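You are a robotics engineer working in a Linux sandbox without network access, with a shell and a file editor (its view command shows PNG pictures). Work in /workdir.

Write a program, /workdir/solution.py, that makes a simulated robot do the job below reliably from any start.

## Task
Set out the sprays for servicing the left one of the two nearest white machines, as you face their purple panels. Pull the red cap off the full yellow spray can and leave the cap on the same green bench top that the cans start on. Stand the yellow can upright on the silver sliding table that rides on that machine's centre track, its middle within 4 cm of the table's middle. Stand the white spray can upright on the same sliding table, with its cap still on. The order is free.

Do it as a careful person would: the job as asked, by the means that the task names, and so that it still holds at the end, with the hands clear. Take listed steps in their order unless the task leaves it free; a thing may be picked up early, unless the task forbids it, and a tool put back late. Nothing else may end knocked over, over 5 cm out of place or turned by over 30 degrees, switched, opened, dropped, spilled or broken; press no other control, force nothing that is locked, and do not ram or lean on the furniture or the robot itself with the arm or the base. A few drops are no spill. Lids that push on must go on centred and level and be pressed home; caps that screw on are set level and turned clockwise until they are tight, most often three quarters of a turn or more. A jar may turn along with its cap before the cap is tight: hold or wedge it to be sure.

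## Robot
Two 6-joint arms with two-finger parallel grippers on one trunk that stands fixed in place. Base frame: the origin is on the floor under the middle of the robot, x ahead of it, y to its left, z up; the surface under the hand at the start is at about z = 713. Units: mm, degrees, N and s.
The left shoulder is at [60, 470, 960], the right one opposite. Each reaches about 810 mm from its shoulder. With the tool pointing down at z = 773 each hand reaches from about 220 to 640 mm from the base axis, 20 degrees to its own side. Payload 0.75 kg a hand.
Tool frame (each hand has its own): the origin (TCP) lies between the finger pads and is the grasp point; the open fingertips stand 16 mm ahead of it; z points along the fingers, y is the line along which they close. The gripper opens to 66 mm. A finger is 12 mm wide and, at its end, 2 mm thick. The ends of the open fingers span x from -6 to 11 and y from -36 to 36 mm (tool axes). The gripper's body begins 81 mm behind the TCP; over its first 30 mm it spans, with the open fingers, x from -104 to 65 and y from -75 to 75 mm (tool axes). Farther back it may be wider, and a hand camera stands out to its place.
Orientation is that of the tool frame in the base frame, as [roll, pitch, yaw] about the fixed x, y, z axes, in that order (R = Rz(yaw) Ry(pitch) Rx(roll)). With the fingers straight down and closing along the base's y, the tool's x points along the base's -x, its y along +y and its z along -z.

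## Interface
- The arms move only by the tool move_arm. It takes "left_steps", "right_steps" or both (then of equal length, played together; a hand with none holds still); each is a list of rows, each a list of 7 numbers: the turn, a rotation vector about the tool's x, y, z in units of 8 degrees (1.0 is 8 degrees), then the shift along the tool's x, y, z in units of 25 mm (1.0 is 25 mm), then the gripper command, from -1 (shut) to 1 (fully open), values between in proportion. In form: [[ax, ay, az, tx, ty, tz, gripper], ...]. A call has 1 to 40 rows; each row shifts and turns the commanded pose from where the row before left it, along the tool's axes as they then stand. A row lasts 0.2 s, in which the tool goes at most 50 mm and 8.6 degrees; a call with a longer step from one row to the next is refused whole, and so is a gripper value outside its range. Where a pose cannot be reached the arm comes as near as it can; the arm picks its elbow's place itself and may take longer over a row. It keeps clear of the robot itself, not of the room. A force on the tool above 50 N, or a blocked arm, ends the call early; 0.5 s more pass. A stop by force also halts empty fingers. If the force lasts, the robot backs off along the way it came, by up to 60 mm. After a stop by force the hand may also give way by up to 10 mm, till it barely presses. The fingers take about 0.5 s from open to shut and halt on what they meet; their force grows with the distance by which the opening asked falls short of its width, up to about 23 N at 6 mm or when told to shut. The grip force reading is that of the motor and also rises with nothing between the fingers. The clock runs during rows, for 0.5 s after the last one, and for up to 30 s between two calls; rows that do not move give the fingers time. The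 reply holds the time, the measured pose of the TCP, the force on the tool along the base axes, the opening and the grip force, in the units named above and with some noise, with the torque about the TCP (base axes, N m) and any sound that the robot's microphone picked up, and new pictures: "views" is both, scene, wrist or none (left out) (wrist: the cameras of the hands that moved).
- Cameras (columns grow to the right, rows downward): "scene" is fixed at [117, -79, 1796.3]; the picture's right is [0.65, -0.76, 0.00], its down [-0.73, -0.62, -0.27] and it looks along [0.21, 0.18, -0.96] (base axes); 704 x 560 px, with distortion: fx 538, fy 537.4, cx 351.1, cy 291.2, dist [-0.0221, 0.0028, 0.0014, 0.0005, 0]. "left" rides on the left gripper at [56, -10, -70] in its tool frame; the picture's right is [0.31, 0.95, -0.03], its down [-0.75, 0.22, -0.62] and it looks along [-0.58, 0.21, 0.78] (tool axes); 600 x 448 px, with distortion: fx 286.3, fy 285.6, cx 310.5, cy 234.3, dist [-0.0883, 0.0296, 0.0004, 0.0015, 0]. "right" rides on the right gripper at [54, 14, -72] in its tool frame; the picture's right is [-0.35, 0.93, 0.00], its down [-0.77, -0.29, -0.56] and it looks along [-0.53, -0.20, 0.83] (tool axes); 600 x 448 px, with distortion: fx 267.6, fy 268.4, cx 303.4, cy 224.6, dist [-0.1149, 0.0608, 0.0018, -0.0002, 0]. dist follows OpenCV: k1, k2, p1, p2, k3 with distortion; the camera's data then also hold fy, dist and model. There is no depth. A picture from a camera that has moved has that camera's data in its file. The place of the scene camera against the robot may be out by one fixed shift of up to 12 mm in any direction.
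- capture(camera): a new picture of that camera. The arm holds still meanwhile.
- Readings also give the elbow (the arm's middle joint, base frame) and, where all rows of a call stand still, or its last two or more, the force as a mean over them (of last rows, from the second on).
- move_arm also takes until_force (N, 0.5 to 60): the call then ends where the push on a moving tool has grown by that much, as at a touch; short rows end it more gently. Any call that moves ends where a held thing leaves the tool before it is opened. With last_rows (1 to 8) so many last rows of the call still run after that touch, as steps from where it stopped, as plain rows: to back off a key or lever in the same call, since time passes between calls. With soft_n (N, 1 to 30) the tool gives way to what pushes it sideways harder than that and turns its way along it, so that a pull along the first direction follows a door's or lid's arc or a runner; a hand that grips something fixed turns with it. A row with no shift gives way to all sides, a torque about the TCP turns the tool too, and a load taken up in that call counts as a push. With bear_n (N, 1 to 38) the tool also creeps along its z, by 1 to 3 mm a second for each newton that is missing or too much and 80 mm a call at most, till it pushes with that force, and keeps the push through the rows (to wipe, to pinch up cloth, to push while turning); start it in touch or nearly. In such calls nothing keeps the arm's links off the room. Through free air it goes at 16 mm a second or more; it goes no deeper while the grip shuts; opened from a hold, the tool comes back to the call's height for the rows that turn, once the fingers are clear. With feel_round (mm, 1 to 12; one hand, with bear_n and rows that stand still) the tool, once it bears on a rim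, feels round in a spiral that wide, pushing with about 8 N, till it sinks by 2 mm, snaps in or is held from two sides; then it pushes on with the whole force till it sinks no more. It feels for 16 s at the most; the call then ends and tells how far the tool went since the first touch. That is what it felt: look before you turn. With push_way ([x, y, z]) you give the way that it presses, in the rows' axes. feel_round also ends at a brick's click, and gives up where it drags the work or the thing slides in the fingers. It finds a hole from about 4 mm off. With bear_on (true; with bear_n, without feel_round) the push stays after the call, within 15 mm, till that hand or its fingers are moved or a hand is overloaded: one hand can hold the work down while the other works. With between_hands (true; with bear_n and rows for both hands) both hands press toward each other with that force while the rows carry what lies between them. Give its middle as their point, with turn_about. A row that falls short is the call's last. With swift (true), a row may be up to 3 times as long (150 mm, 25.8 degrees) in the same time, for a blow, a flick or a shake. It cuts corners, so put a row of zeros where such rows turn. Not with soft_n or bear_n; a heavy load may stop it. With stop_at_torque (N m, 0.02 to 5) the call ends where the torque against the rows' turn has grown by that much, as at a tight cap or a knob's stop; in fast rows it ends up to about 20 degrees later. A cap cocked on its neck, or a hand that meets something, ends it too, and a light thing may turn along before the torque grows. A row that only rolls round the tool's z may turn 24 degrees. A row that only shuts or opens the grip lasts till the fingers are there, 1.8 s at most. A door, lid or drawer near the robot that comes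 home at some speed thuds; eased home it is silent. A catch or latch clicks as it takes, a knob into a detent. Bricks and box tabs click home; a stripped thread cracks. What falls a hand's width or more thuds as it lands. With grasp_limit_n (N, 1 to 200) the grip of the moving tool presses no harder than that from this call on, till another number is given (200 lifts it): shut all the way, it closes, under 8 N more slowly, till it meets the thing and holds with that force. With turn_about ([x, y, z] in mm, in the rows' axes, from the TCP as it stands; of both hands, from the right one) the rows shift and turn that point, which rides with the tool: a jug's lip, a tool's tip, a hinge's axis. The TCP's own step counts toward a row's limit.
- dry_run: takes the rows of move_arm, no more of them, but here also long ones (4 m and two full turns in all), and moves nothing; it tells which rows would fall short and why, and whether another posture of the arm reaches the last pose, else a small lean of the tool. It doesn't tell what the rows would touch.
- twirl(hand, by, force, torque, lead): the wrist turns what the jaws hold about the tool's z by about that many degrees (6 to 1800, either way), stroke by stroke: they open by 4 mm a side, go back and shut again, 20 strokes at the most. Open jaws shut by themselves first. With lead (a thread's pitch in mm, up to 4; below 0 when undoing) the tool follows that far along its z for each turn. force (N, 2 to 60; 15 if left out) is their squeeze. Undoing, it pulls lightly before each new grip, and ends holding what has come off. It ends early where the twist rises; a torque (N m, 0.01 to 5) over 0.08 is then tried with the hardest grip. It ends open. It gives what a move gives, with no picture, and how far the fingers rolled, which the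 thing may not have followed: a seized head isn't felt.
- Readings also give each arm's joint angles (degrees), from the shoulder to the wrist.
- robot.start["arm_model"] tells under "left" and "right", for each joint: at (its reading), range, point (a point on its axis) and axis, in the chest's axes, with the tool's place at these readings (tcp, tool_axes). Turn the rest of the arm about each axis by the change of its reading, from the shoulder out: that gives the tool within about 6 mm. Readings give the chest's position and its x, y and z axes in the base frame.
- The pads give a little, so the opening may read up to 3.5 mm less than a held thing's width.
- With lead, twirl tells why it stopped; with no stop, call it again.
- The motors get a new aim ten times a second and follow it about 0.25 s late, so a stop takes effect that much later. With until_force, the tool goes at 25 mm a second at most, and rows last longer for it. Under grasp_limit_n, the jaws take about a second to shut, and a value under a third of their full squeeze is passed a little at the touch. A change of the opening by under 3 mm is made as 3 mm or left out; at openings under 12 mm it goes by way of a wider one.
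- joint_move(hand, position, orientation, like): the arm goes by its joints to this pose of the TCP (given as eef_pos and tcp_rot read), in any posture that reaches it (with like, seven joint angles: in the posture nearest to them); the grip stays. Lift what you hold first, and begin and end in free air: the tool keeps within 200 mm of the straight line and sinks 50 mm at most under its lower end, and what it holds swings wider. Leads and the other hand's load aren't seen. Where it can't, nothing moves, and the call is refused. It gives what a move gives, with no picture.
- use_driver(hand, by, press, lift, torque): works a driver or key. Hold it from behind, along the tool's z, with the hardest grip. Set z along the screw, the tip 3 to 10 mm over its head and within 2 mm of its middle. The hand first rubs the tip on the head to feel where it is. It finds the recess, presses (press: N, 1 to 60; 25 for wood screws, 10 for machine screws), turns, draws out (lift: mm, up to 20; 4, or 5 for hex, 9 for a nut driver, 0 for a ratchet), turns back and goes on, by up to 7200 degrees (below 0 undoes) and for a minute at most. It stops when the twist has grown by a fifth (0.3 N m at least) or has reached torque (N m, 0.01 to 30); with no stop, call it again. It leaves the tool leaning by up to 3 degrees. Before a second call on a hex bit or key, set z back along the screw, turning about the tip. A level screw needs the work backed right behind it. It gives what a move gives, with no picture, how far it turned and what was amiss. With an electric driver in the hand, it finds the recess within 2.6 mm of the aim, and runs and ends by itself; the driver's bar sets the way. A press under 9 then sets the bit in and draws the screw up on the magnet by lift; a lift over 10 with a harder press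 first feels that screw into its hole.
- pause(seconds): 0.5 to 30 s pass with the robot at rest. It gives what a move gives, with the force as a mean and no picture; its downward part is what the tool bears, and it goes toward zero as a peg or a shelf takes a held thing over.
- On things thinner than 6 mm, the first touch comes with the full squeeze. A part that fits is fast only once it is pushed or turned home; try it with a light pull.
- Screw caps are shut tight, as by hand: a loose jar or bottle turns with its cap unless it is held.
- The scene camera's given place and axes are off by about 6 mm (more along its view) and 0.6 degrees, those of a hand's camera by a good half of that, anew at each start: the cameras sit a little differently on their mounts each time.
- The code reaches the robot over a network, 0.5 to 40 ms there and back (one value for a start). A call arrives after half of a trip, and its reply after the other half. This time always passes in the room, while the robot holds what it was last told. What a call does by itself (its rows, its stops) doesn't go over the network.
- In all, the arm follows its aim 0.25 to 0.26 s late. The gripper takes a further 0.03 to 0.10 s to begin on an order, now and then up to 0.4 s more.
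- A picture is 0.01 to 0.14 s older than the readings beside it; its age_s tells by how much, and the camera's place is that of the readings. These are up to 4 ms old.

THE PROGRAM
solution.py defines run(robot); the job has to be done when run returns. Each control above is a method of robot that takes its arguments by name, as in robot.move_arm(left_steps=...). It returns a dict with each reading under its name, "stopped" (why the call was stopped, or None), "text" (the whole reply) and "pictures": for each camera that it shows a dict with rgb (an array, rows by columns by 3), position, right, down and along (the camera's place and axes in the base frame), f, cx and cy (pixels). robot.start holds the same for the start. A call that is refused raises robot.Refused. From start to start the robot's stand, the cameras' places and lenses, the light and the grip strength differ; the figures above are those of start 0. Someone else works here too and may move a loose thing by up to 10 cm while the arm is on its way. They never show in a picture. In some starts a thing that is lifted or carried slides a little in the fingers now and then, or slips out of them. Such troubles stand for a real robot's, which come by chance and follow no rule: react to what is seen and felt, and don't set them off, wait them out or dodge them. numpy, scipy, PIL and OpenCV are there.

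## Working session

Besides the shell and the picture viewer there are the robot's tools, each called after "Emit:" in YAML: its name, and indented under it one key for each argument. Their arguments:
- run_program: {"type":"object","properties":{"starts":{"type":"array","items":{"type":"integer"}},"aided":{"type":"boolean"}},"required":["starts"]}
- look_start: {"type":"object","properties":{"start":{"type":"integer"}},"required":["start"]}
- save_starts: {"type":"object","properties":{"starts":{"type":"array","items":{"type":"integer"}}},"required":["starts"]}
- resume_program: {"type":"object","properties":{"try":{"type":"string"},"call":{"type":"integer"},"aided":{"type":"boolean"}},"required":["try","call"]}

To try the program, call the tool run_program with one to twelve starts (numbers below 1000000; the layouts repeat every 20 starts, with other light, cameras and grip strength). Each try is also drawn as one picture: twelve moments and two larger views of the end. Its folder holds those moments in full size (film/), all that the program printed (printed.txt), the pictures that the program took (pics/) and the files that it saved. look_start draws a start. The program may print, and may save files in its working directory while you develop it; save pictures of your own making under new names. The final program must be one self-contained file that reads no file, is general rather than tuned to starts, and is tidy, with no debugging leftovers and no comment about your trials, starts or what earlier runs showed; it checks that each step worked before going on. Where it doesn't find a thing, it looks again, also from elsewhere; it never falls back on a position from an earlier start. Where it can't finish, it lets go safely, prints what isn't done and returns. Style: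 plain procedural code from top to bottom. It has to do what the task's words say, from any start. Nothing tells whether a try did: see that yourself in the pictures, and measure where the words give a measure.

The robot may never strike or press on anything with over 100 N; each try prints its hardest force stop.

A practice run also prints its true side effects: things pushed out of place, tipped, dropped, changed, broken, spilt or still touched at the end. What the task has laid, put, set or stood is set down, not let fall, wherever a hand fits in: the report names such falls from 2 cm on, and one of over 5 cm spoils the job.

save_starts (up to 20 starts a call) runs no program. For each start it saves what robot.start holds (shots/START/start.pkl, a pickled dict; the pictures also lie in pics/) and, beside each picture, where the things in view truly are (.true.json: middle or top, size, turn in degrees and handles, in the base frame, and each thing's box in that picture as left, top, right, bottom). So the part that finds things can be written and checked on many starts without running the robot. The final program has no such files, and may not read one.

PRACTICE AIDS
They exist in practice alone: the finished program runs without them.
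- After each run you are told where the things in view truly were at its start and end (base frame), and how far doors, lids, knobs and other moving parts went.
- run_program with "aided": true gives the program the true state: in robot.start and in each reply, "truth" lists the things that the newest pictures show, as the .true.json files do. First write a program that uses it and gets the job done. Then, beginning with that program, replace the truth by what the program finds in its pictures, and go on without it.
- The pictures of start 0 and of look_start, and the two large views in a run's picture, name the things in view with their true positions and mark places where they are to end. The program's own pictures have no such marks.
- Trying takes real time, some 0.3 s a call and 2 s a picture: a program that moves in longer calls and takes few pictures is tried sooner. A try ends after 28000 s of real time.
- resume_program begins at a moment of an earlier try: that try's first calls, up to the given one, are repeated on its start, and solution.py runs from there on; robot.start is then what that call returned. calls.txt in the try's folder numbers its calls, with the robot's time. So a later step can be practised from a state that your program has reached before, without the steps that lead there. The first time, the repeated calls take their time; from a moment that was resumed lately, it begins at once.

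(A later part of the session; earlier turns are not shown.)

```bash
cd /workdir/dev && sed -n 1,520p p2.py
```

```text
def dev(*a): pass
def devlook(*a): pass


# ---------------------------------------------------------------- room to move

def arm_points(arm, q):
    """Points on the hand and under the forearm."""
    shoulder, offsets, _ = arm.errors
    forearm = carry_points(shoulder @ elbow_frame(q + offsets), np.outer((0, 80, 160, 220, 270), (0, 0, 1)))
    return np.vstack([carry_points(tool_at(arm, q), HAND_POINTS), forearm - (0, 0, 35)])


def room_clearance(job, points):
    """About how far the points keep from the bench, the machine and the robot's stand."""
    unit = points / job.scale
    x, y, z = unit.T
    body = np.max([BODY_FRONT - x, abs(y) - BODY_HALF, z - BODY_TOP, (unit - PANEL_FOOT) @ PANEL_OUT - 8], 0)
    table = np.max([abs(x - job.table[0] / job.scale) - TABLE_HALF[0], abs(y) - TABLE_HALF[1], z - TABLE_TOP], 0)
    button = np.linalg.norm(unit - STOP_BUTTON, axis=1) - 40
    own = carry_points(frame(job.calibration[2:5], (0, 0, job.calibration[5])), points)
    stand = np.maximum(own[:, 0] - STAND_FRONT, own[:, 2] - STAND_TOP)
    return min(job.scale * np.min([z, body, table, button, GANTRY_FRONT - x]), stand.min())


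def thing_clearance(thing, points):
    aside = np.linalg.norm(points[:, :2] - thing.shape[:2], axis=1) - thing.shape[2]
    return np.maximum(aside, points[:, 2] - thing.foot - thing.shape[3]).min()


def joint_slack(q):
    return min(((q - JOINT_LOW) / (1, 1, 2.5, 1, 1, 1)).min(), (JOINT_HIGH - q).min())


def clearance(job, arm, q, things):
    points = arm_points(arm, q)
    return min([room_clearance(job, points)] + [thing_clearance(thing, points) for thing in things])


def slack(job, arm, poses, things):
    """The least margin along these poses: to the joints' ends in degrees, to the room in units of 2 mm."""
    least, before = np.inf, None
    for pose in poses:
        q = joints_for(arm, pose)
        least = min(least, joint_slack(q))
        if least < 0 or (before is not None and abs(q - before).max() > 120):
            return min(least, -1)
        least, before = min(least, clearance(job, arm, q, things) / 2), q
    return least


def standing(job, but=None):
    """The things that may be in the way."""
    return [thing for thing in (job.white, job.yellow, job.cap)
            if thing.measured and not any(thing is other for other in (but, job.left.load, job.right.load))]


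def other_arm_points(job, arm):
    other = job.right if arm is job.left else job.left
    return arm_points(other, read_joints(other, job.reading))


# ---------------------------------------------------------------- moving

def send(job, arm, rows):
    """Play rows (shift, turn) and keep track of the pose that the arm has been told."""
    for first in range(0, len(rows), 40):
        part = rows[first:first + 40]
        steps = [[*(row[3:] / 8).tolist(), *(row[:3] / 25).tolist(), arm.opening] for row in part]
        job.reading = job.robot.move_arm(**{arm.name + "_steps": steps})
        for row in part:
            arm.aim = arm.aim @ frame(row[:3], row[3:])
        if job.reading["stopped"]:
            arm.aim = read_pose(arm, job.reading)
            if np.any(part):
                raise Trouble(f"the {arm.name} arm was stopped: {job.reading['stopped']}")


def levers(q):
    """The levers, about each joint, of the arm's own weight and of its load."""
    tool = forward(q)
    elbow, tcp, along = np.array([elbow_frame(q)[:2, 3], tool[:2, 3], tool[:2, 2]]) @ heading(q[0])
    wrist = tcp - HAND_LENGTH * along
    own = 0.35 * elbow + 0.45 * wrist + 0.2 * tcp, 0.36 * (wrist - elbow) + 0.16 * (tcp - elbow)
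    return np.r_[0, own, 0, 0, 0], np.r_[0, tcp, tcp - elbow, 0, 0, 0]


def lead(arm, q, way):
    """How far the command must lie beyond q for the joints to get there against their sag and friction."""
    own, load = levers(q)
    sag = arm.sag - 0.0033 * own - 0.0016 * arm.weight * load
    return sag + way * arm.friction * (JOINT_FRICTION + abs(0.0024 * own + 0.0004 * arm.weight * load))


def aim_at(job, arm, postures, pace):
    """Tell the arm these joint angles in turn, at no more than pace mm a row."""
    rows, aim = [], arm.aim
    for q in postures:
        goal = forward(np.clip(q, -174.5, JOINT_HIGH - 0.5))
        step = step_between(aim, goal)
        count = int(max(np.linalg.norm(step[:3]) / pace, np.linalg.norm(step[3:]) / 8)) + 1
        for left in range(count, 0, -1):
            rows.append(step_between(aim, goal) / left)
            aim = aim @ frame(rows[-1][:3], rows[-1][3:])
    send(job, arm, rows)


def play(job, arm, postures, pace=30):
    """Go through these joint angles. Gives the way in which each joint last went."""
    steps = np.diff([read_joints(arm, job.reading), *postures], axis=0)
    if abs(steps).max() > 180:
        raise Trouble(f"the {arm.name} wrist cannot turn that far")
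    ways = np.clip(steps / 0.25, -1, 1)
    aim_at(job, arm, [q + lead(arm, q, way) for q, way in zip(postures, ways)], pace)
    return ways[-1]


def set_fingers(job, arm, opening):
    """Open (1) or shut (-1) the fingers. Gives the gap."""
    arm.opening = float(np.clip(opening, -1, 1))
    send(job, arm, [np.zeros(6)] * 4)
    return job.reading[arm.name + "_finger_gap"]


def joint_line(start, end):
    span = np.linalg.norm(forward(start)[:3, 3] - forward(end)[:3, 3])
    return list(np.linspace(start, end, 2 + int(max(abs(end - start).max() / 6, span / 22)))[1:])


def travel(job, arm, goal):
    """Go to these joint angles through free air, by way of raised postures where that is needed."""
    start, things, other_points = read_joints(arm, job.reading), standing(job), other_arm_points(job, arm)

    def room(q):
        apart = np.linalg.norm(arm_points(arm, q)[:, None] - other_points, axis=2).min()
        return min(clearance(job, arm, q, things), apart - 20)

    needed = min(30, room(start) - 3, room(goal) - 3)
    for lift in ((0, 0), (0, 8), (8, 0), (8, 8), (8, 20), (20, 8), (20, 20), (35, 35)):
        corners = [start, start - (0, lift[0], 0, 0, 0, 0), goal - (0, lift[1], 0, 0, 0, 0), goal]
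        path = [q for a, b in zip(corners, corners[1:]) for q in joint_line(a, b)]
        if min(room(q) for q in path) >= needed:
            play(job, arm, path)
            return
    raise Trouble(f"the {arm.name} arm has no free way")


def nudge(job, arm, goal, learn=0.25):
    """One short move, from which the sag and friction are learnt. Gives what is still missing (x, y, z)."""
    wanted = joints_for(arm, goal)
    way = play(job, arm, [wanted], pace=15)
    miss = learn * np.clip(wanted - read_joints(arm, job.reading), -0.6, 0.6)
    arm.sag = np.clip(arm.sag + miss, -0.7, 0.7)
    arm.friction = np.clip(arm.friction + miss * way, 0.7, 1.4)
    return goal[:3, 3] - tool_now(job, arm)[:3, 3]


def settle(job, arm, goal, across=1.5, tries=6):
    """Nudge until the tool is within across mm of the goal along its closing line, and near it otherwise."""
    for _ in range(tries):
        miss = nudge(job, arm, goal)
        if abs(miss @ goal[:3, 1]) < across and np.linalg.norm(miss) < 2 + across:
            break


def lower(job, arm, goal, height, step):
    """Come down on the goal from height above it. Tells whether nothing held the hand up."""
    for left in np.linspace(height, 0, 1 + int(np.ceil(height / step)))[1:]:
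        if nudge(job, arm, raised(goal, left))[2] < -6:
            return False
    return True


# ---------------------------------------------------------------- looking round

def pick_viewpoint(job, arm, targets, used, obstacles):
    """Joint angles, high over the bench and unlike those used, from which the camera sees the targets."""
    free, middle, side = unhidden(arm, 66), targets.mean(0), np.sign(arm.shoulder[1])
    now, other_points = read_joints(arm, job.reading), other_arm_points(job, arm)
    best, best_score = None, -np.inf
    for q in job.random.uniform([15, -45, 45, -30, 20, -165], [85, 40, 160, 140, 115, 60], (1500, 6)):
        q = q * (-side, 1, 1, -side, 1, -side)
        camera = tool_at(arm, q) @ arm.errors[2]
        sight = camera[:3, 3] - middle
        score = (5 * sample(free, project(arm.lens, camera, targets)).mean()
                 + min([np.linalg.norm((q - u) * (2, 2, 2, 1, 1, 0.5)) for u in used] + [120]) / 100
                 - abs(q - now).max() / 300 - abs(np.linalg.norm(sight) - 380) / 200
                 - 3 * max(0, 0.65 - sight[2] / np.linalg.norm(sight)))
        if score > best_score:
            points = arm_points(arm, q)
            if (points[:-5, 2].min() > 330 * job.scale and clearance(job, arm, q, obstacles) > 60
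                    and np.linalg.norm(points[:, None] - other_points, axis=2).min() > 100):
                best, best_score = q, score
    if best is None:
        raise Trouble(f"the {arm.name} hand has nowhere to look from")
    used.append(best)
    return best


def find_machine(job):
    """Look down from high up, from one place after another, until the machine is recognised."""
    for arm in (job.right, job.left):
        pose = forward(np.r_[read_joints(arm, job.reading)[0], PARKED[1:]])
        job.reading = job.robot.joint_move(
            hand=arm.name, position=(arm.shoulder + pose[:3, 3]).tolist(),
            orientation=Rotation.from_matrix(pose[:3, :3]).as_euler("xyz", degrees=True).tolist())
        arm.aim = read_pose(arm, job.reading) if job.reading["stopped"] else pose
    play(job, job.right, joint_line(read_joints(job.right, job.reading), PARKED))
    for q in SEARCH_POSTURES:
        play(job, job.left, joint_line(read_joints(job.left, job.reading), np.array(q, float)))
        if look(job, job.left).matched:
            return
    raise Trouble("the machine was not found")


def calibrate_arm(job, arm):
    """Look at the machine until this arm's camera has recognised it from five places."""
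    used = [read_joints(arm, job.reading)]
    for _ in range(10):
        travel(job, arm, pick_viewpoint(job, arm, machine_points(job, job.calibration), used, standing(job)))
        look(job, arm)
        matched = sum(view.arm is arm for view, _ in job.machine_sightings[1:])
        if matched >= 5 and any(seen[0] is arm for seen in job.finger_sightings):
            return
    if matched < 3:
        raise Trouble(f"the {arm.name} camera does not recognise the machine")


def around(thing, reach):
    return np.r_[np.repeat(thing.shape[:2], 2) + (-reach, reach, -reach, reach), thing.foot]


def bench_area(job):
    return job.scale * np.array([BENCH_EDGE, BODY_FRONT, -420, 220, 0])


def table_area(job):
    return np.r_[np.repeat(job.table[:2], 2) + job.scale * np.outer(TABLE_HALF, (-1, 1)).ravel(), job.table[2]]


def area_points(area, heights):
    return np.array([(x, y, area[4] + z) for x in np.linspace(*area[:2], 4)
                     for y in np.linspace(*area[2:4], 8) for z in heights])


def find(job, thing):
    """Look for the thing where it should be, then all over the bench and the table, with either hand."""
    areas = [around(thing, 50), bench_area(job), table_area(job)] if thing.measured else [bench_area(job)]
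    thing.seen = False
    for area in areas:
        for arm in (job.right, job.left) if thing is job.cap else (job.left, job.right):
            used = []
            for count in range(1, 4):
                travel(job, arm, pick_viewpoint(job, arm, area_points(area, (0, thing.shape[3])), used, standing(job)))
                look(job, arm)
                if detect(job, job.views[-count:], thing, area):
                    break
            travel(job, arm, PARKED)
            if thing.seen:
                return
    raise Trouble(f"the {thing.name} is not seen standing anywhere")


def measure_slide(job, can):
    """Tell by its red stripe, seen from the right hand, how far the can has slid down in the left one."""
    x, y, foot, _ = load_place(job, job.left)
    view = make_view(job.right, job.robot.capture(camera="right")["pictures"]["right"], job.reading)
    camera = camera_pose(view, job.calibration)
    facing = np.degrees(np.arctan2(camera[1, 3] - y, camera[0, 3] - x))
    ring = np.c_[heading(facing + np.linspace(-55, 55, 12)), np.full(12, KINDS[can.name].stripe)]
    slides = np.arange(-20, 80)
    points = on_can(ring, np.r_[x, y, can.shape[2:]], foot) - np.outer(slides, (0, 0, 1))[:, None]
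    red = sample(view.colours["red"] * view.free, project(job.right.lens, camera, points)).mean(1)
    red = gaussian_filter1d(red, 2)
    band = red[10:-10] - np.maximum(red[:-20], red[20:])
    dev("slide", slides[10 + band.argmax()], band.max())
    return slides[10 + band.argmax()] if band.max() > 0.25 else 0


# ---------------------------------------------------------------- planning the grips

def cap_height(can):
    return (1 - KINDS[can.name].shoulder) * can.shape[3]


def body_grips(can, pitch):
    """Grips on the can's body, the lowest first: the level over the foot, and the depth between the fingers."""
    _, _, radius, height = can.shape
    depth = np.clip((2 * radius + 11 - GAP_AT_TCP) / GAP_SLOPE, 15, 27)
    return [(height - above, depth) for above in cap_height(can) + np.array([46, 39, 32, 24])
            if depth + heading(pitch) @ (radius, above) < PALM_DEPTH]


def cap_grips(can, pitch):
    """The grip that leaves the fingertips just over the cap's lower rim."""
    cos, sin = heading(pitch)
    return [(can.shape[3] - 3, min(38, (cap_height(can) - 9 - 5 * cos) / sin - 16))]


def spare_width(can, grip):
    """The room between the can and each open finger."""
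    return (GAP_AT_TCP + GAP_SLOPE * min(grip.depth, 27)) / 2 - can.shape[2]


def grip_pose(grip, xy, foot, azimuth=None):
    return hand_pose(xy, foot + grip.level, grip.azimuth if azimuth is None else azimuth, grip.pitch, grip.depth)


def finger_drop(depth, pitch):
    """How far the fingers hang below the gripped point, over the can."""
    return max(19, (depth + 16) * np.sin(np.radians(pitch)) + 6)


def approach_poses(thing, grip):
    """The tool's poses for the look from above, for the close look, and just over the thing."""
    xy, top = thing.shape[:2], thing.foot + thing.shape[3]
    over = top + finger_drop(grip.depth, grip.pitch) + 8
    close = over + 5 if grip.pitch > 30 else top + 10
    return (hand_pose(xy - 100 * heading(grip.azimuth), top + 70, grip.azimuth, 68, 0),
            hand_pose(xy - 70 * heading(grip.azimuth), close, grip.azimuth, grip.pitch, 0),
            hand_pose(xy, over, grip.azimuth, grip.pitch, grip.depth))


def grip_options(job, arm, can, part, pitches, others):
    """For each pitch, the best grip on the can's body or cap, and its slack."""
    options = []
    for pitch in pitches:
        found = []
        for level, depth in (cap_grips if part == "cap" else body_grips)(can, pitch):
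            grips = [SimpleNamespace(level=level, depth=depth, pitch=pitch, part=part,
                                     azimuth=-np.sign(arm.shoulder[1]) * turn) for turn in range(10, 125, 5)]
            slacks = [slack(job, arm, [*approach_poses(can, grip)[1:], grip_pose(grip, can.shape[:2], can.foot)],
                            others) for grip in grips]
            best = np.argmax(np.minimum(slacks, 15) - [abs(abs(grip.azimuth) - 88) / 100 for grip in grips])
            found.append((slacks[best], grips[best]))
            if slacks[best] > 7:
                break
        options += sorted(found, key=lambda option: option[1].level / 5 - option[0])[:1]
    for _, grip in options:
        grip.lift_at = lifting_place(job, arm, can, grip, others) if part == "body" else can.shape[:2]
    return options


def lifting_place(job, arm, can, grip, others):
    """The shoulder is too weak to lift a can far out: the place, nearer along the bench, at which it can."""
    place = can.shape[:2]
    for _ in range(14 if can.foot == 0 else 0):
        nearer = place + (0, 20 * np.sign(arm.shoulder[1]))
        if (levers(joints_for(arm, grip_pose(grip, place, 0)))[0][1] < LIFTING_LEVER
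                or slack(job, arm, [grip_pose(grip, can.shape[:2], 0), grip_pose(grip, nearer, 10)], others) < 3):
            break
        place = nearer
    return place


def straight(grip, start, end):
    """The grip's poses from one (x, y, foot, azimuth) to another, without the first."""
    count = 3 + int(np.linalg.norm(np.subtract(end, start)) / 25)
    return [grip_pose(grip, (x, y), foot, azimuth) for x, y, foot, azimuth in np.linspace(start, end, count)[1:]]


def exit_poses(thing, grip, drop, count):
    """Up along the released thing until the fingers are over its widest part."""
    kind = KINDS[thing.name]
    top = thing.shape[3] * (kind.shoulder if kind.colour == "warm" else 1) + finger_drop(grip.depth, drop.exit_pitch)
    return [hand_pose(drop.xy, drop.foot + level, drop.azimuth, pitch, grip.depth) for level, pitch in
            zip(np.linspace(grip.level, top + 6, count), np.linspace(grip.pitch, drop.exit_pitch, count))]


def best_drop(job, can, grip, xy, others):
    """The best way to stand the can at xy on the table with this grip, and its slack."""
    arm, level = job.left, job.table[2] + HOVER + 8
    radial = np.degrees(np.arctan2(*(xy - arm.errors[0][:2, 3])[::-1]))
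    options = []
    for azimuth in radial + np.arange(-30, 21, 5):
        for exit_pitch in {grip.pitch, min(grip.pitch, 5), 0}:
            drop = SimpleNamespace(xy=xy, foot=job.table[2], azimuth=azimuth, exit_pitch=exit_pitch)
            margin = min(slack(job, arm, exit_poses(can, grip, drop, 3), others), 15)
            options.append((margin - (grip.pitch - exit_pitch) / 10, drop))
    best = (-np.inf, None)
    for margin, drop in sorted(options, key=lambda option: -option[0]):
        if margin <= best[0]:
            break
        way = straight(grip, (*grip.lift_at, level, grip.azimuth), (*xy, level, drop.azimuth))[:-1]
        best = max(best, (min(margin, slack(job, arm, way, others)), drop), key=lambda option: option[0])
    return best


def yellow_spots(job):
    """The table's middle, and places a little nearer to the left shoulder, each with its cost."""
    nearer = job.left.errors[0][:2, 3] - job.table[:2]
    return [(job.table[:2] + off * nearer / np.linalg.norm(nearer), cost)
            for off, cost in ((0, 0), (10, 1.25), (20, 2.5), (27, 6))]


def white_spots(job):
    """Places near the table's ends; each costs as much as a can there would hinder the yellow one."""
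    room = TABLE_HALF * job.scale - job.white.shape[2] - 15
    grips = grip_options(job, job.left, job.yellow, "body", (8, 18), [])
    spots = []
    for share in [(x, 1) for x in np.linspace(-0.5, 1, 7)] + [(-1, -0.8), (-1, -1), (-0.5, -1), (0, -1)]:
        xy = job.table[:2] + room * share
        there = SimpleNamespace(shape=np.r_[xy, job.white.shape[2:]], foot=job.table[2])
        margin = max(best_drop(job, job.yellow, grip, yellow_spots(job)[1][0], [there])[0] for _, grip in grips)
        spots.append((xy, -2 * margin))
    return spots


def plan_can(job, can, spots):
    """The grip and the drop that leave the most slack for taking the can to one of the spots."""
    others, options = standing(job, but=can), []
    for pick_margin, grip in grip_options(job, job.left, can, "body", (8, 13, 18, 23), others):
        for xy, cost in spots if pick_margin > 0 else ():
            margin, drop = best_drop(job, can, grip, xy, others)
            if margin > 0:
                cost += abs(grip.pitch - 15) / 10 + grip.level / 5
                options.append((min(pick_margin, margin) + margin / 10 - cost, grip, drop))
    if not options:
        raise Trouble(f"the left hand cannot take the {can.name} to the table")
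    return max(options, key=lambda option: option[0])[1:]


def bare_share(job, view, xy):
    """How much of the bench round xy the view shows to be bare."""
    points = np.array([(*(xy + (dx, dy)), 0) for dx in (-35, 0, 35) for dy in range(-60, 41, 20)])
    return sample(view.colours["green"] * view.free,
                  project(view.arm.lens, camera_pose(view, job.calibration), points)).mean()


def plan_cap(job, bench_view):
    """The grip on the red cap, and a bare place for it on the bench to the right of the can."""
    arm, can, options = job.right, job.yellow, []
    shoulder = can.shape[3] - cap_height(can)
    for pick_margin, grip in grip_options(job, arm, can, "cap", (38, 44, 50, 56, 62), standing(job, but=can)):
        for aside in (110, 130, 170, 210):
            xy = np.array([job.scale * (BENCH_EDGE + BODY_FRONT) / 2, can.shape[1] - aside])
            cost = (abs(aside - 130) / 50 + abs(grip.pitch - 44) / 6 - 2 * min(spare_width(can, grip), 5)
                    - 6 * bare_share(job, bench_view, xy))
            for azimuth in range(60, 125, 5):
                poses = [grip_pose(grip, xy, foot, azimuth) for foot in np.linspace(60, -shoulder, 4)]
                path = np.array([joints_for(arm, pose) for pose in poses])
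                hand = carry_points(poses[-1], HAND_POINTS[HAND_POINTS[:, 2] < 0])
                margin = min(pick_margin, *map(joint_slack, path), 90 - abs(np.diff(path, axis=0)).max(),
                             room_clearance(job, hand) / 2, thing_clearance(can, hand) / 2)
                if margin > 0:
                    drop = SimpleNamespace(xy=xy, foot=0.0, azimuth=azimuth, exit_pitch=grip.pitch)
                    options.append((min(margin, 8) - cost - abs(azimuth - grip.azimuth) / 50, grip, drop))
    if not options:
        raise Trouble("the right hand cannot take the red cap to the bench")
    return max(options, key=lambda option: option[0])[1:]


# ---------------------------------------------------------------- gripping

def reachable_look(arm, thing, grip):
    """Joint angles for the look from above, with the hand as steep as the arm allows."""
    pose = approach_poses(thing, grip)[0]
    for flatter in range(0, 45, 5):
        q = joints_for(arm, pose @ frame(turn=(0, -flatter, 0)))
        if joint_slack(q) > 2:
            return q
    raise Trouble(f"the {arm.name} hand cannot look down on the {thing.name}")


def line_up(job, arm, can, grip):
    """Measure the can from above and from close by. Tells whether it is still where the plan has it."""
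    kind, planned = KINDS[can.name], can.shape
    lowest = kind.shoulder if grip.part == "cap" else 0
    travel(job, arm, reachable_look(arm, can, grip))
    above = look(job, arm)
    if grip.part == "body":
        can.seen = detect(job, [above], can, around(can, 125))
        if not can.seen or np.linalg.norm(can.shape - planned) > 12:
            return False
    travel(job, arm, joints_for(arm, approach_poses(can, grip)[1]))
    close = look(job, arm)
    shape, _, supports = fit_can(job, [above, close], kind, can.shape, can.foot, np.array([10, 10, 0.3, 1]), lowest)
    if supports.min() < 0.3:
        return False
    can.shape = shape
    return True


def close_on(job, arm, can, grip, aside):
    """Lower the open fingers over the can, aside mm off its middle, and shut them. Tells whether they hold it."""
    _, close, over = approach_poses(can, grip)
    goal = grip_pose(grip, can.shape[:2], can.foot) @ frame((0, aside, 0))
    height, spare = over[2, 3] - goal[2, 3], spare_width(can, grip)
    play(job, arm, [joints_for(arm, raised(pose, over[2, 3] + 15 - pose[2, 3])) for pose in (close, over)], 15)
    nudge(job, arm, raised(goal, height + 7))
    settle(job, arm, raised(goal, height), max(0.6, spare / 4), 10)
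    if lower(job, arm, goal, height, 6 if spare < 5 else 10):
        settle(job, arm, goal, max(1, spare / 4), 3)
        if grip.part == "body":
            set_fingers(job, arm, 1 - spare / 16)
        arm.gap = set_fingers(job, arm, -1)
        if arm.gap > 2 * can.shape[2] - 22:
            arm.grip = grip
            return True
        set_fingers(job, arm, 1)
    for left in np.arange(over[2, 3] + 30 - tool_now(job, arm)[2, 3], 0, -10)[1:]:
        nudge(job, arm, raised(goal, height + 30 - left))
    return False


def take_can(job, can, spots):
    """Grip the can's body with the left hand. Gives the drop planned for it."""
    for aside in (0, 0, 0, 2.5, -2.5):
        if not can.seen:
            find(job, can)
        grip, drop = plan_can(job, can, spots)
        if line_up(job, job.left, can, grip) and close_on(job, job.left, can, grip, aside):
            job.left.load = can
            return drop
    raise Trouble(f"the {can.name} could not be gripped")


# ---------------------------------------------------------------- carrying and setting down

def holds(job, arm):
```

```bash
cd /workdir/dev && sed -n 520,770p p2.py; cat wrap.py; cat mk.sh; cat rp.py; cat ov.py; cat sm.py; cat ih.py
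```

```text
def holds(job, arm):
    return arm.opening < 0 and job.reading[arm.name + "_finger_gap"] > arm.gap - 12


def check_load(job, arm):
    """Note where the load is; if it is gone, that place is where it was last held."""
    if not holds(job, arm):
        raise Trouble(f"the {arm.load.name} slipped out of the fingers")
    arm.load.shape = np.r_[load_place(job, arm)[:2], arm.load.shape[2:]]


def load_place(job, arm):
    """Where the hand has its load now: (x, y, foot, azimuth)."""
    tool = tool_now(job, arm)
    x, y, z = carry_points(tool, np.array([FINGER_MIDDLE, 0, -arm.grip.depth]))
    return np.array([x, y, z - arm.grip.level, np.degrees(np.arctan2(tool[1, 2], tool[0, 2]))])


def landing(arm, goal, height):
    """Joint angles about height over the goal, from which the shoulder only has to sink to get there."""
    q = joints_for(arm, goal)
    x, y, z = forward(q)[:3, 3]
    if z < 0:
        return joints_for(arm, raised(goal, height))
    return q - (0, np.degrees(height / np.hypot(x, y)), 0, 0, 0, 0)


def carry(job, arm, place, drop=None):
    """Take the load straight to place (x, y, foot, azimuth); with a drop, end ready to land on it."""
    arm.load.seen = False
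    for last_try in (False, False, True):
        path = [joints_for(arm, pose) for pose in straight(arm.grip, load_place(job, arm) + (0, 0, 5, 0), place)]
        if drop:
            path[-1] = landing(arm, grip_pose(arm.grip, drop.xy, drop.foot, drop.azimuth), HOVER)
        try:
            play(job, arm, path, 14)
            break
        except Trouble:
            check_load(job, arm)
            if last_try:
                raise
    check_load(job, arm)


def set_down(job, arm, drop):
    """Lower the load until it stands, let go, and draw the hand up and back."""
    thing, grip = arm.load, arm.grip
    goal = grip_pose(grip, drop.xy, drop.foot, drop.azimuth)
    heights = [np.inf, tool_now(job, arm)[2, 3] - goal[2, 3]]
    ahead = inverse(arm.aim) - landing(arm, goal, heights[-1])
    for height in np.arange(heights[-1] - 5, -80, -5):
        told = landing(arm, goal, height) + ahead
        aim_at(job, arm, [told], 6)
        check_load(job, arm)
        q = read_joints(arm, job.reading)
        heights.append(tool_at(arm, q)[2, 3] - goal[2, 3])
        dev(heights[-1], (told - q)[1], job.reading[arm.name + "_wrist_force"])
        if heights[-3] - heights[-1] < 3 and (told - q)[1] > (0.4 if heights[-1] < 4 else 1):
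            break
    else:
        raise Trouble(f"nothing took the {thing.name}'s weight")
    arm.weight = 0
    play(job, arm, [q - (0, 0.05, 0, 0, 0, 0)], 15)
    set_fingers(job, arm, arm.gap / 33 - 0.9)
    set_fingers(job, arm, 1)
    drop.xy, grip.level = load_place(job, arm)[:2], grip.level + max(heights[-1], 0)
    arm.load, thing.shape, thing.foot, thing.seen = None, np.r_[drop.xy, thing.shape[2:]], drop.foot, False
    for pose in exit_poses(thing, grip, drop, 11)[1:]:
        nudge(job, arm, pose)
    if tool_now(job, arm)[2, 3] < pose[2, 3] - 5:
        nudge(job, arm, raised(pose, 5))
    back = np.r_[-(grip.depth + thing.shape[2] + 45) * heading(drop.azimuth), 28]
    play(job, arm, [joints_for(arm, frame(share * back) @ pose) for share in (0.25, 0.5, 0.75, 1)], 15)


def over_table(job, xy, margin):
    return (abs(xy - job.table[:2]) < TABLE_HALF * job.scale - margin).all()


def put_back(job, arm):
    """Stand the load on the table if it is over it, else on the bench."""
    x, y, foot, azimuth = load_place(job, arm)
    drop = SimpleNamespace(xy=np.array([x, y]), foot=0.0, azimuth=azimuth, exit_pitch=arm.grip.pitch)
    if over_table(job, drop.xy, arm.load.shape[2]):
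        drop.foot, drop.exit_pitch = job.table[2], 0
    elif foot > HOVER:
        drop.xy, drop.azimuth = arm.grip.lift_at, arm.grip.azimuth
        carry(job, arm, (*drop.xy, foot, drop.azimuth))
        carry(job, arm, (*drop.xy, HOVER, drop.azimuth), drop)
    set_down(job, arm, drop)


def let_go(job, arm):
    """Put down what the hand holds, open it, draw it clear and park the arm."""
    if arm.load and holds(job, arm):
        put_back(job, arm)
    elif arm.opening < 1 or clearance(job, arm, read_joints(arm, job.reading), standing(job)) < 20:
        arm.load, arm.weight = None, 0
        set_fingers(job, arm, 1)
        here = tool_now(job, arm)
        play(job, arm, [landing(arm, here, height) for height in range(10, 140, 10)], 10)
    travel(job, arm, PARKED)


def move_to_table(job, drop):
    """Carry the can in the left hand to the drop, while the right hand watches it for slides."""
    arm, can, grip = job.left, job.left.load, job.left.grip
    level = drop.foot + HOVER + 8
    way = [SimpleNamespace(shape=np.r_[xy, 75, level + can.shape[3] + 60], foot=0)
           for xy in (can.shape[:2], *np.linspace(grip.lift_at, drop.xy, 5))]
    column = np.array([(*grip.lift_at, z + can.shape[3] / 2) for z in np.linspace(0, level + 80, 12)])
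    travel(job, job.right, pick_viewpoint(job, job.right, column, [], standing(job) + way))
    arm.weight = 1
    for foot in (can.foot + 20, level):
        for _ in range(2):
            carry(job, arm, (*grip.lift_at, foot, grip.azimuth))
            devlook(job, arm)
            slide = measure_slide(job, can)
            if slide < 8:
                break
            grip.level += slide
            if foot < level and grip.level > can.shape[3] - cap_height(can) - 15:
                raise Trouble(f"the {can.name} has slid in the fingers")
    carry(job, arm, (*drop.xy, level, drop.azimuth), drop)
    set_down(job, arm, drop)
    for hand in (job.right, job.left):
        travel(job, hand, PARKED)


def remove_cap(job):
    """Pull the red cap off with the right hand while the left holds the can down, and put it on the bench."""
    arm, can, cap, hold = job.right, job.yellow, job.cap, tool_now(job, job.left)
    beside = np.r_[bench_area(job)[:2], can.shape[1] - 260, can.shape[1] - 60, 0]
    travel(job, arm, pick_viewpoint(job, arm, area_points(beside, (0,)), [], standing(job) + [can]))
    bench_view = look(job, arm)
    for aside in (0, 0, 2.5, -2.5):
        grip, drop = plan_cap(job, bench_view)
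        if line_up(job, arm, can, grip) and close_on(job, arm, can, grip, aside):
            clear = grip_pose(grip, can.shape[:2], can.foot + cap_height(can) + 15)
            nudge(job, job.left, raised(hold, -6), 0)
            play(job, arm, [joints_for(arm, clear)], 5)
            nudge(job, job.left, hold, 0)
            settle(job, arm, clear, 3, 3)
            if holds(job, arm):
                break
            set_fingers(job, arm, 1)
    else:
        raise Trouble("the red cap did not come off")
    cap.shape, cap.measured = np.r_[can.shape[:2], CAP_TO_BODY * can.shape[2], cap_height(can)], True
    can.name, arm.load = "open can", cap
    grip.level, grip.lift_at, grip.azimuth = cap.shape[3] - 3, drop.xy, drop.azimuth
    carry(job, arm, (*drop.xy, can.shape[3] + 18, drop.azimuth))
    carry(job, arm, (*drop.xy, HOVER, drop.azimuth), drop)
    set_down(job, arm, drop)


# ---------------------------------------------------------------- the job

def begin(robot):
    job = SimpleNamespace(robot=robot, reading=robot.start, machine=machine_model(), machine_sightings=[],
                          finger_sightings=[], views=[], random=np.random.default_rng(0))
    for name in HANDS:
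        shoulder = np.add(robot.start["chest position"], robot.start["arm_model"][name]["point"][1])
        arm = SimpleNamespace(name=name, shoulder=shoulder, lens=robot.start["pictures"][name], opening=1, gap=0,
                              grip=None, load=None, weight=0, sag=np.zeros(6), friction=np.ones(6))
        arm.aim = read_pose(arm, robot.start)
        arm.mount = np.linalg.solve(arm.aim, picture_frame(arm, arm.lens))
        setattr(job, name, arm)
    job.prior = np.r_[1, 0, 600, 0, 750, np.zeros(len(SPREAD) - 5)]
    set_calibration(job, job.prior, np.diag(SPREAD ** 2))
    job.white, job.yellow, job.cap = (
        SimpleNamespace(name=name, shape=np.zeros(4), foot=0.0, measured=False, seen=False)
        for name in ("white can", "yellow can", "red cap"))
    return job


def survey(job):
    """Find the machine and both cans, and calibrate both arms."""
    find_machine(job)
    calibrate_arm(job, job.left)
    for can in (job.white, job.yellow):
        if not can.measured:
            can.shape = job.scale * np.array([0, 0, *KINDS[can.name].size])
            detect(job, job.views, can, bench_area(job))
    travel(job, job.left, PARKED)
    calibrate_arm(job, job.right)
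    travel(job, job.right, PARKED)
    for can in (job.white, job.yellow):
        if not can.seen:
            find(job, can)


def in_place(job, thing):
    """Whether the thing has been seen where it is to end."""
    if thing is job.cap:
        return thing.seen and thing.foot == 0
    centred = thing is job.white or np.linalg.norm(thing.shape[:2] - job.table[:2]) < CENTRE_TOLERANCE
    return thing.seen and thing.foot > 0 and centred and over_table(job, thing.shape[:2], thing.shape[2] / 2)


def set_out(job, can):
    """Stand the can on the table, the yellow one without its cap, and see that it is there."""
    if not can.seen:
        find(job, can)
    if not in_place(job, can):
        drop = take_can(job, can, white_spots(job) if can is job.white else yellow_spots(job))
        if can.name == "yellow can":
            remove_cap(job)
        move_to_table(job, drop)
        find(job, can)
    if not in_place(job, can):
        raise Trouble(f"the {can.name} does not stand where it should")


def attempt(job, tries, step, *things):
    """Run the step, letting go safely after each failure. Tells whether it worked."""
    for _ in range(tries):
        try:
            step(job, *things)
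            return True
        except (Trouble, job.robot.Refused) as trouble:
            print(f"Trouble: {trouble}.")
        for arm in (job.right, job.left):
            try:
                let_go(job, arm)
            except (Trouble, job.robot.Refused) as trouble:
                print(f"Trouble while letting go: {trouble}.")
    return False


def run(robot):
    job = begin(robot)
    if attempt(job, 2, survey):
        attempt(job, 4, set_out, job.white)
        attempt(job, 4, set_out, job.yellow)
        for thing in (job.white, job.cap):
            if thing.measured:
                attempt(job, 1, find, thing)
    undone = [text for thing, text in ((job.cap, "the red cap is not seen on the bench"),
                                       (job.yellow, "the yellow can is not seen standing at the table's middle"),
                                       (job.white, "the white can is not seen standing on the table"))
              if not in_place(job, thing)]
    print(f"Not done: {'; '.join(undone)}." if undone else "Done: both cans stand on the table, the cap on the bench.")


# ======== dev wrapper
import pickle, time, traceback, builtins, os
np.set_printoptions(precision=1, suppress=True, linewidth=220)
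_LOG = []
_OUT = os.environ.get('DEVOUT', 'out.txt')
def _p(*a):
    with open(_OUT, 'a') as f: builtins.print(*a, file=f)
def print(*a):
    _p('PRINT', *a); builtins.print(*a)
class _Rec:
    def __init__(s, r): s.r = r; s.start = r.start; s.Refused = r.Refused; _LOG.append(('start', {}, r.start))
    def __getattr__(s, n):
        def f(**k):
            o = getattr(s.r, n)(**k); _LOG.append((n, k, o))
            if o.get('stopped'): _p('STOP', len(_LOG) - 1, o['stopped'])
            for key in o:
                if 'sound' in key or 'heard' in key: _p('SOUND', len(_LOG) - 1, o[key])
            return o
        return f
def _short(o):
    if isinstance(o, SimpleNamespace):
        if hasattr(o, 'errors'): return o.name
        if hasattr(o, 'robot') or hasattr(o, 'colour'): return ''
        if hasattr(o, 'image'): return 'view'
        return '{' + ' '.join(f'{k}={_short(v)}' for k, v in vars(o).items()) + '}'
    if isinstance(o, np.ndarray): return str(o[:3, 3]) if o.shape == (4, 4) else (str(o) if o.size < 8 else '..')
    if isinstance(o, (tuple, list)): return '(' + ' '.join(_short(v) for v in o[:6]) + ')'
    return '%.2f' % o if isinstance(o, (float, np.floating)) else str(o)
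def _trace(name, extra=None, args=True):
    if name not in globals(): return
    f = globals()[name]
    def g(*a, **k):
        t = time.process_time()
        try: o = f(*a, **k)
        except Trouble as e:
            _p(len(_LOG) - 1, name, 'TROUBLE', e); raise
        _p(len(_LOG) - 1, name, _short(a) if args else '', '->', _short(o), extra(o, *a) if extra else '', '[%.1fs]' % (time.process_time() - t)); return o
    globals()[name] = g
def _st(o, job, arm, *a):
    r = job.reading; n = arm.name
    return f"q{read_joints(arm, r).round().astype(int)} F{r[n + '_wrist_force']} gap {r[n + '_finger_gap']}"
def _lk(o, job, arm):
    if not o.matched: return 'NOMATCH q%s' % o.joints.round()
    v, e = job.machine_sightings[-1]; m = edge_misses(arm.lens, camera_pose(v, job.calibration), machine_points(job, job.calibration), e)[e.found]
    c = job.calibration
    return f"n{e.found.sum()} rms {m.std():.2f} f{len(job.finger_sightings)} s {c[0]:.3f} {c[1:6]} {c[ARM_START[arm.name]:][:15]}"
_trace('look', _lk); _trace('nudge', _st, False); _trace('set_fingers', _st); _trace('travel', _st)
for _n in ('fit_can', 'lower', 'plan_can', 'plan_cap', 'white_spots', 'line_up', 'close_on', 'take_can', 'set_down', 'remove_cap', 'find', 'carry', 'let_go', 'bare_share0', 'move_to_table'): _trace(_n, args=False)
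_trace('detect', lambda o, job, v, t, *a: _short(t), False)
def dev(*a): _p(len(_LOG) - 1, 'dev', *map(_short, a))
_TRUE = {}
def _truth(job, arm, tag):
    if 'truth' not in job.robot.start: return
    for n, k, o in _LOG:
        for t in o.get('truth', []):
            if t['name'] == 'first finished robot table': _TRUE.setdefault('t', t)
            if t['name'] == 'lubricant can': _TRUE.setdefault('z', t['foot_top_z'][0])
    o = job.robot.capture(camera=arm.name); _LOG[-1] = ('dev', *_LOG[-1][1:])
    t = _TRUE['t']; F = np.linalg.inv(frame((*t['centre'][:2], _TRUE['z']), (0, 0, np.degrees(np.arctan2(t['axis'][1], t['axis'][0])))))
    T = tool_now(job, arm); az = np.degrees(np.arctan2(T[1, 2], T[0, 2])); H = np.linalg.inv(frame(T[:3, 3], (0, 0, az)))
    for t in o['truth']:
        c = carry_points(F, np.array(t['centre'], float)); h = carry_points(H, c)
        if 'can' in t['name'] and np.linalg.norm(h[:2]) < 70: _p(len(_LOG) - 1, 'TRUE', tag, t['name'], c, 'fwd/left/up', h, 'tilt', t['tilt'], 'gap', job.reading[arm.name + '_finger_gap'])
def _hook(name, before):
    f = globals()[name]
    def g(job, arm, *a, **k):
        if before: _truth(job, arm, name)
        o = f(job, arm, *a, **k)
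        if not before: _truth(job, arm, name)
        return o
    globals()[name] = g
_hook('set_down', True); _hook('devlook', True); _hook('close_on', False)
_run = run
def run(robot):
    try: _run(_Rec(robot))
    except Exception: _p(traceback.format_exc()); builtins.print(traceback.format_exc()[-300:])
    finally:
        if _OUT == 'out.txt': pickle.dump(_LOG, open('log.pkl', 'wb'))
#!/bin/bash
cd /workdir/dev; cat p1.py p2.py > main.py; cat main.py wrap.py > devsol.py
if [ "$1" = final ]; then cp main.py ../solution.py; else cp devsol.py ../solution.py; fi
# replay the pictures of a run through the current vision code
import os,sys,pickle;os.environ.setdefault('DEVOUT','/dev/null')
import main as M, numpy as np, ov, mont, tl
np.set_printoptions(precision=1,suppress=True,linewidth=200)
def replay(run):
    L=pickle.load(open(f'/workdir/runs/{run}/log.pkl','rb'))
    class R:
        start=L[0][2]
        def capture(s,camera): return s.cur
    r=R(); job=M.begin(r)
    for i,(n,k,o) in enumerate(L):
        if n=='capture' and k['camera']!='scene':
            r.cur=o; v=M.look(job,getattr(job,k['camera'])); v.truth=o.get('truth'); yield i,job,v
        elif 'left_eef_pos' in o: job.reading=o
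def true_frame(run):
    t=tl.true(int(run.split('start')[1])); return np.linalg.inv(M.frame(t['o'],(0,0,np.degrees(t['yaw'])))),t
import numpy as np, cv2
def over(M, job, view, things, zoom=2, crop=None, edges=True):
    im=np.clip(view.image,0,255).astype(np.uint8)[...,::-1]
    im=cv2.resize(im,None,fx=zoom,fy=zoom,interpolation=cv2.INTER_CUBIC)
    cam=M.camera_pose(view,job.calibration); allp=[]
    def dot(p,c): 
        if abs(p).max()<5000: cv2.circle(im,tuple(np.round(((p+.5)*zoom-.5)*16).astype(int)),20,c,-1,cv2.LINE_AA,4)
    for name,shape,foot,col in things:
        k=M.KINDS[name]; u,t=M.outline(k,np.array(shape,float),cam[:3,3]-(0,0,foot)); P=M.on_can(u,np.array(shape,float),foot)
        px=M.project(view.arm.lens,cam,P); allp.append(px)
        for p in px: dot(p,col)
        if edges and col==(255,0,0):
            e=M.find_edges(view,cam,P,t,k.colour,3)
            for p in e.pixels[e.found]: dot(p,(255,0,255))
    if crop:
        a=np.clip(np.vstack(allp),0,[600,448])*zoom; lo=np.maximum(a.min(0)-crop,0).astype(int); hi=(a.max(0)+crop).astype(int)
        im=im[lo[1]:hi[1],lo[0]:hi[0]]
    return im
# compact summary of runs
import sys,glob,re
for d in sorted(glob.glob(f'/workdir/runs/{sys.argv[1]}_*'),key=lambda x:int(x.split('start')[1])):
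    print('==',d.split('/')[-1])
    for l in open(d+'/out.txt'):
        if re.search(sys.argv[2] if len(sys.argv)>2 else 'STOP|SOUND|TROUBLE|PRINT|Error|-> False',l): print('  ',re.sub(r' +',' ',re.sub(r' \[\d+\.\ds\]','',l.rstrip()))[:170])
# pose of the can in the hand through the carry
import sys,glob,re,numpy as np
for d in sorted(glob.glob(f'/workdir/runs/{sys.argv[1]}_*'),key=lambda x:int(x.split('start')[1])):
    s='';p=0
    for l in open(d+'/out.txt'):
        m=re.search(r'plan_ca(.).*?pitch=(\d+)',l)
        if m: p=m[2] if m[1]=='n' else None
        m=re.search(r'dev slide (\S+) (\S+)',l)
        if m: s+=f'<{m[1]}>' if float(m[2])>.25 else '<?>'
        m=re.match(r'(\d+) TRUE (\w+) (flux cleaner can|lubricant can) \[(.*?)\] fwd/left/up \[(.*?)\] tilt (\d+) gap (\S+)',l)
        if m:
            v=np.array(m[5].split(),float)[[0,2]]
            if m[2]=='close_on':
                if p: ref=v; s+=f" | {m[3][:4]} p{p} d{-v[0]:.0f}"
            else: s+=' (%d %d t%s)'%(*(v-ref).round(),m[6])
    print(d.split('start')[1],s)
```

```bash
cd /workdir && ls; ls dev; ls -d */ ; ls runs 2>/dev/null | tail -40; df -h . | tail -1
```

```text
dev
pics
runs
shots
solution.py
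start0
v
D.pkl
H.pkl
devsol.py
e1.py
e2.py
e3.py
e4.py
gen4.py
ih.py
kin.py
lg.py
lib0.py
lib1.py
lib2.py
main.py
mk.sh
mont.py
mv.py
ov.py
p1.py
p1_v1.py
p2.py
p2_v1.py
pl.py
rp.py
sm.py
t1.py
t10.py
t11.py
t12.py
t13.py
t14.py
t15.py
t16.py
t17.py
t18.py
t19.py
t2.py
t20.py
t21.py
t22.py
t23.py
t24.py
t25.py
t3.py
t4.py
t5.py
t6.py
t7.py
t8.py
t9.py
tl.py
tr.sh
vis0.py
wrap.py
dev/
pics/
runs/
shots/
start0/
v/
011_start3
012_start22
012_start24
012_start27
012_start28
012_start29
012_start3
012_start30
012_start31
012_start32
012_start33
012_start34
012_start6
013_start3
014_start10
014_start11
014_start12
014_start13
014_start14
014_start15
014_start2
014_start4
014_start6
014_start7
014_start8
014_start9
015_start10
016_start40
016_start41
016_start42
016_start43
016_start44
016_start45
016_start51
016_start53
016_start56
016_start57
016_start58
016_start59
017_start56
/dev/vda        252G  3.6G   78G   5% /
```

```bash
cd /workdir/dev && cat tl.py; cat t25.py; cat tr.sh; cat mont.py; python ih.py 016
```

```text
import json,pickle,numpy as np,cv2
from scipy.spatial.transform import Rotation as Ro
np.set_printoptions(precision=1,suppress=True,linewidth=200)
def shot(i): return pickle.load(open(f'/workdir/shots/{i}/start.pkl','rb'))
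def true(i):
    T={}
    for j in (i%20,i%20+20):
      for c in ['scene','left','right']:
        for t in json.load(open(f'/workdir/shots/{j}/pics/000_{c}.true.json'))['things']:
            T[t['name']]=t
    t=T['first finished robot table'];Y=T['lubricant can'];W=T['flux cleaner can']
    e=T.get('first finished robot emergency stop')
    s=t['shut_open'][1]/290
    yaw=np.arctan2(t['axis'][1],t['axis'][0])
    return dict(o=np.array([*t['centre'][:2],Y['foot_top_z'][0]]),s=s,yaw=yaw,Y=Y,W=W,cap=T['can cap'],e=e,T=T)
def proj(p,X):
    d=np.asarray(X)-p['position']; z=d@p['along']; x=d@p['right']/z; y=d@p['down']/z
    k1,k2,p1,p2,k3=p['dist']; r=x*x+y*y; k=1+k1*r+k2*r*r+k3*r**3
    return np.stack([p['f']*(x*k+2*p1*x*y+p2*(r+2*x*x))+p['cx'],p['fy']*(y*k+p1*(r+2*y*y)+2*p2*x*y)+p['cy']],-1)
# pose of the can in the (read) tool frame through the carry
import rp,sys,pickle,glob,re,numpy as np
M=rp.M
from scipy.spatial.transform import Rotation as Ro
for d in sorted(glob.glob(f'/workdir/runs/{sys.argv[1]}_*'),key=lambda x:int(x.split('start')[1])):
    L=pickle.load(open(d+'/log.pkl','rb')); line={}
    for l in open(d+'/out.txt'):
        m=re.match(r'(\d+) TRUE (\w+) (flux cleaner can|lubricant can) \[(.*?)\] fwd/left/up \[(.*?)\] tilt (\d+) gap (\S+)',l)
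        if m and 'left' in L[int(m[1])][2]['pictures']:
            i=int(m[1]); r=[o for n,k,o in L[:i] if 'left_eef_pos' in o][-1]
            t=[t for t in L[i][2]['truth'] if t['name']==m[3]][0]
            R=Ro.from_euler('xyz',r['left_tcp_rot'],degrees=True).as_matrix(); a=R.T@np.array(t['up'] if 'up' in t else t['axis'])
            v=np.r_[np.array(m[5].split(),float)[[0,2]],np.degrees(np.arctan2(-a[2],-a[0]))]
            if m[2]=='close_on': ref=v; line[m[3]]=line.get(m[3],'')+f"{m[3][:4]} p{v[2]:.0f}"
            else: line[m[3]]+=' (%d %d %d)'%tuple((v-ref).round())
    print(d.split('start')[1],' | '.join(line.values()))
#!/bin/bash
awk -v a=$2 -v b=$3 '$1>=a && $1<=b || $1=="PRINT"&&p {print; p=1; next} {p=0}' ../runs/$1/out.txt | grep -E "${4:-.}" | grep -v -E "${5:-nudge|travel|^[0-9]+ look.*rms}" | sed -E 's/ +/ /g; s/ \[[0-9.]+s\]//; s/measured=True//' | cut -c1-140 | uniq
import sys,cv2,numpy as np,glob,os
def mont(files,out,cols=3,w=600,gamma=1):
    ims=[]
    for f in files:
        i=cv2.imread(f) if isinstance(f,str) else f
        h=int(w*448/600)
        s=min(w/i.shape[1],h/i.shape[0]); j=cv2.resize(i,None,fx=s,fy=s,interpolation=cv2.INTER_AREA if s<1 else cv2.INTER_CUBIC)
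        c=np.zeros((h,w,3),np.uint8); j=j[:h,:w]; c[:j.shape[0],:j.shape[1]]=(255*(j/255.)**gamma)
        if isinstance(f,str): cv2.putText(c,os.path.basename(f)[:-4],(5,15),0,.5,(0,255,255),1)
        ims.append(c)
    while len(ims)%cols: ims.append(np.zeros_like(ims[0]))
    cv2.imwrite(out,np.vstack([np.hstack(ims[k:k+cols]) for k in range(0,len(ims),cols)]))
if __name__=='__main__':
    mont(sys.argv[3:],'/workdir/v/a.png',int(sys.argv[1]),int(sys.argv[2]),0.8)
40  | flux p23 d15 (0 0 t1)<-4> (-1 -1 t2)<-3> (0 0 t4) | lubr p18 d15 (-1 0 t1)<-3> (-1 0 t1)<-2> (1 -2 t3)
41  | flux p8 d16 (0 -1 t1)<0> (0 0 t1)<-3> (1 -2 t3) | lubr p8 d20 (0 0 t1)<-3> (1 0 t2)<-4> (2 -1 t2)
42  | flux p23 d18 (0 0 t1)<?> (-2 -3 t1)<?> (-2 -4 t4) | lubr p13 d18 (-1 0 t1)<-2> (-2 -1 t1)<-4> (-5 -5 t5)
43  | flux p8 d26 (0 0 t1)<-5> (0 -1 t2)<-6> (1 -2 t3) | lubr p13 d26 (0 -1 t2)<-4> (0 -1 t2)<-5> (2 -1 t3)
44  | flux p8 d18 (0 -1 t1)<0> (1 -2 t2)<-4> (-4 -6 t5) | lubr p13 d44 | lubr p13 d44 | lubr p13 d43 | lubr p13 d38 (8 -32 t0)<20> (7 -33 t1)<1>
45  | flux p8 d26 (0 0 t1)<0> (1 0 t1)<-2> (0 -3 t3) | lubr p8 d26 (-1 1 t0)<-3> (0 0 t1)<-3> (-4 -6 t6)
51  | flux p13 d16 (-2 -26 t0)<19> (-2 -27 t0)<1> (-1 -27 t0)<3> (1 -28 t3) | lubr p8 d16 (0 1 t1)<-3> (0 0 t2)<-7> (2 0 t5)
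53  | flux p8 d17 (1 -26 t0)<?> (2 -26 t1)<?> (3 -27 t3) | lubr p13 d18 (0 0 t1)<-4> (0 0 t0)<-4> (2 -1 t4)
56  | flux p8 d30 (0 -1 t1)<-6> (1 -1 t2)<-9> (0 -6 t3) | lubr p13 d32 (-6 -3 t1)<-6> (-6 -3 t1)<-4> (-11 -11 t5)
57  | flux p23 d16 (0 -1 t2)<-4> (-1 -1 t2)<-5> (0 -2 t5) | lubr p13 d18 (0 0 t0)<-2> (0 0 t1)<-4> (2 -1 t2)
58  | flux p8 d28 (0 1 t0)<2> (-2 -3 t1)<?> (-1 -5 t4) | lubr p13 d28 (4 0 t8)<-8> (2 0 t4)<-3> (3 -2 t6)
59  | flux p18 d17 (0 -1 t1)<-6> (1 -57 t1)<53> (1 -58 t1)<-1> (4 -57 t4) | lubr p13 d18 (0 -1 t1)<-1> (1 -1 t2)<-1> (1 -3 t6)
```

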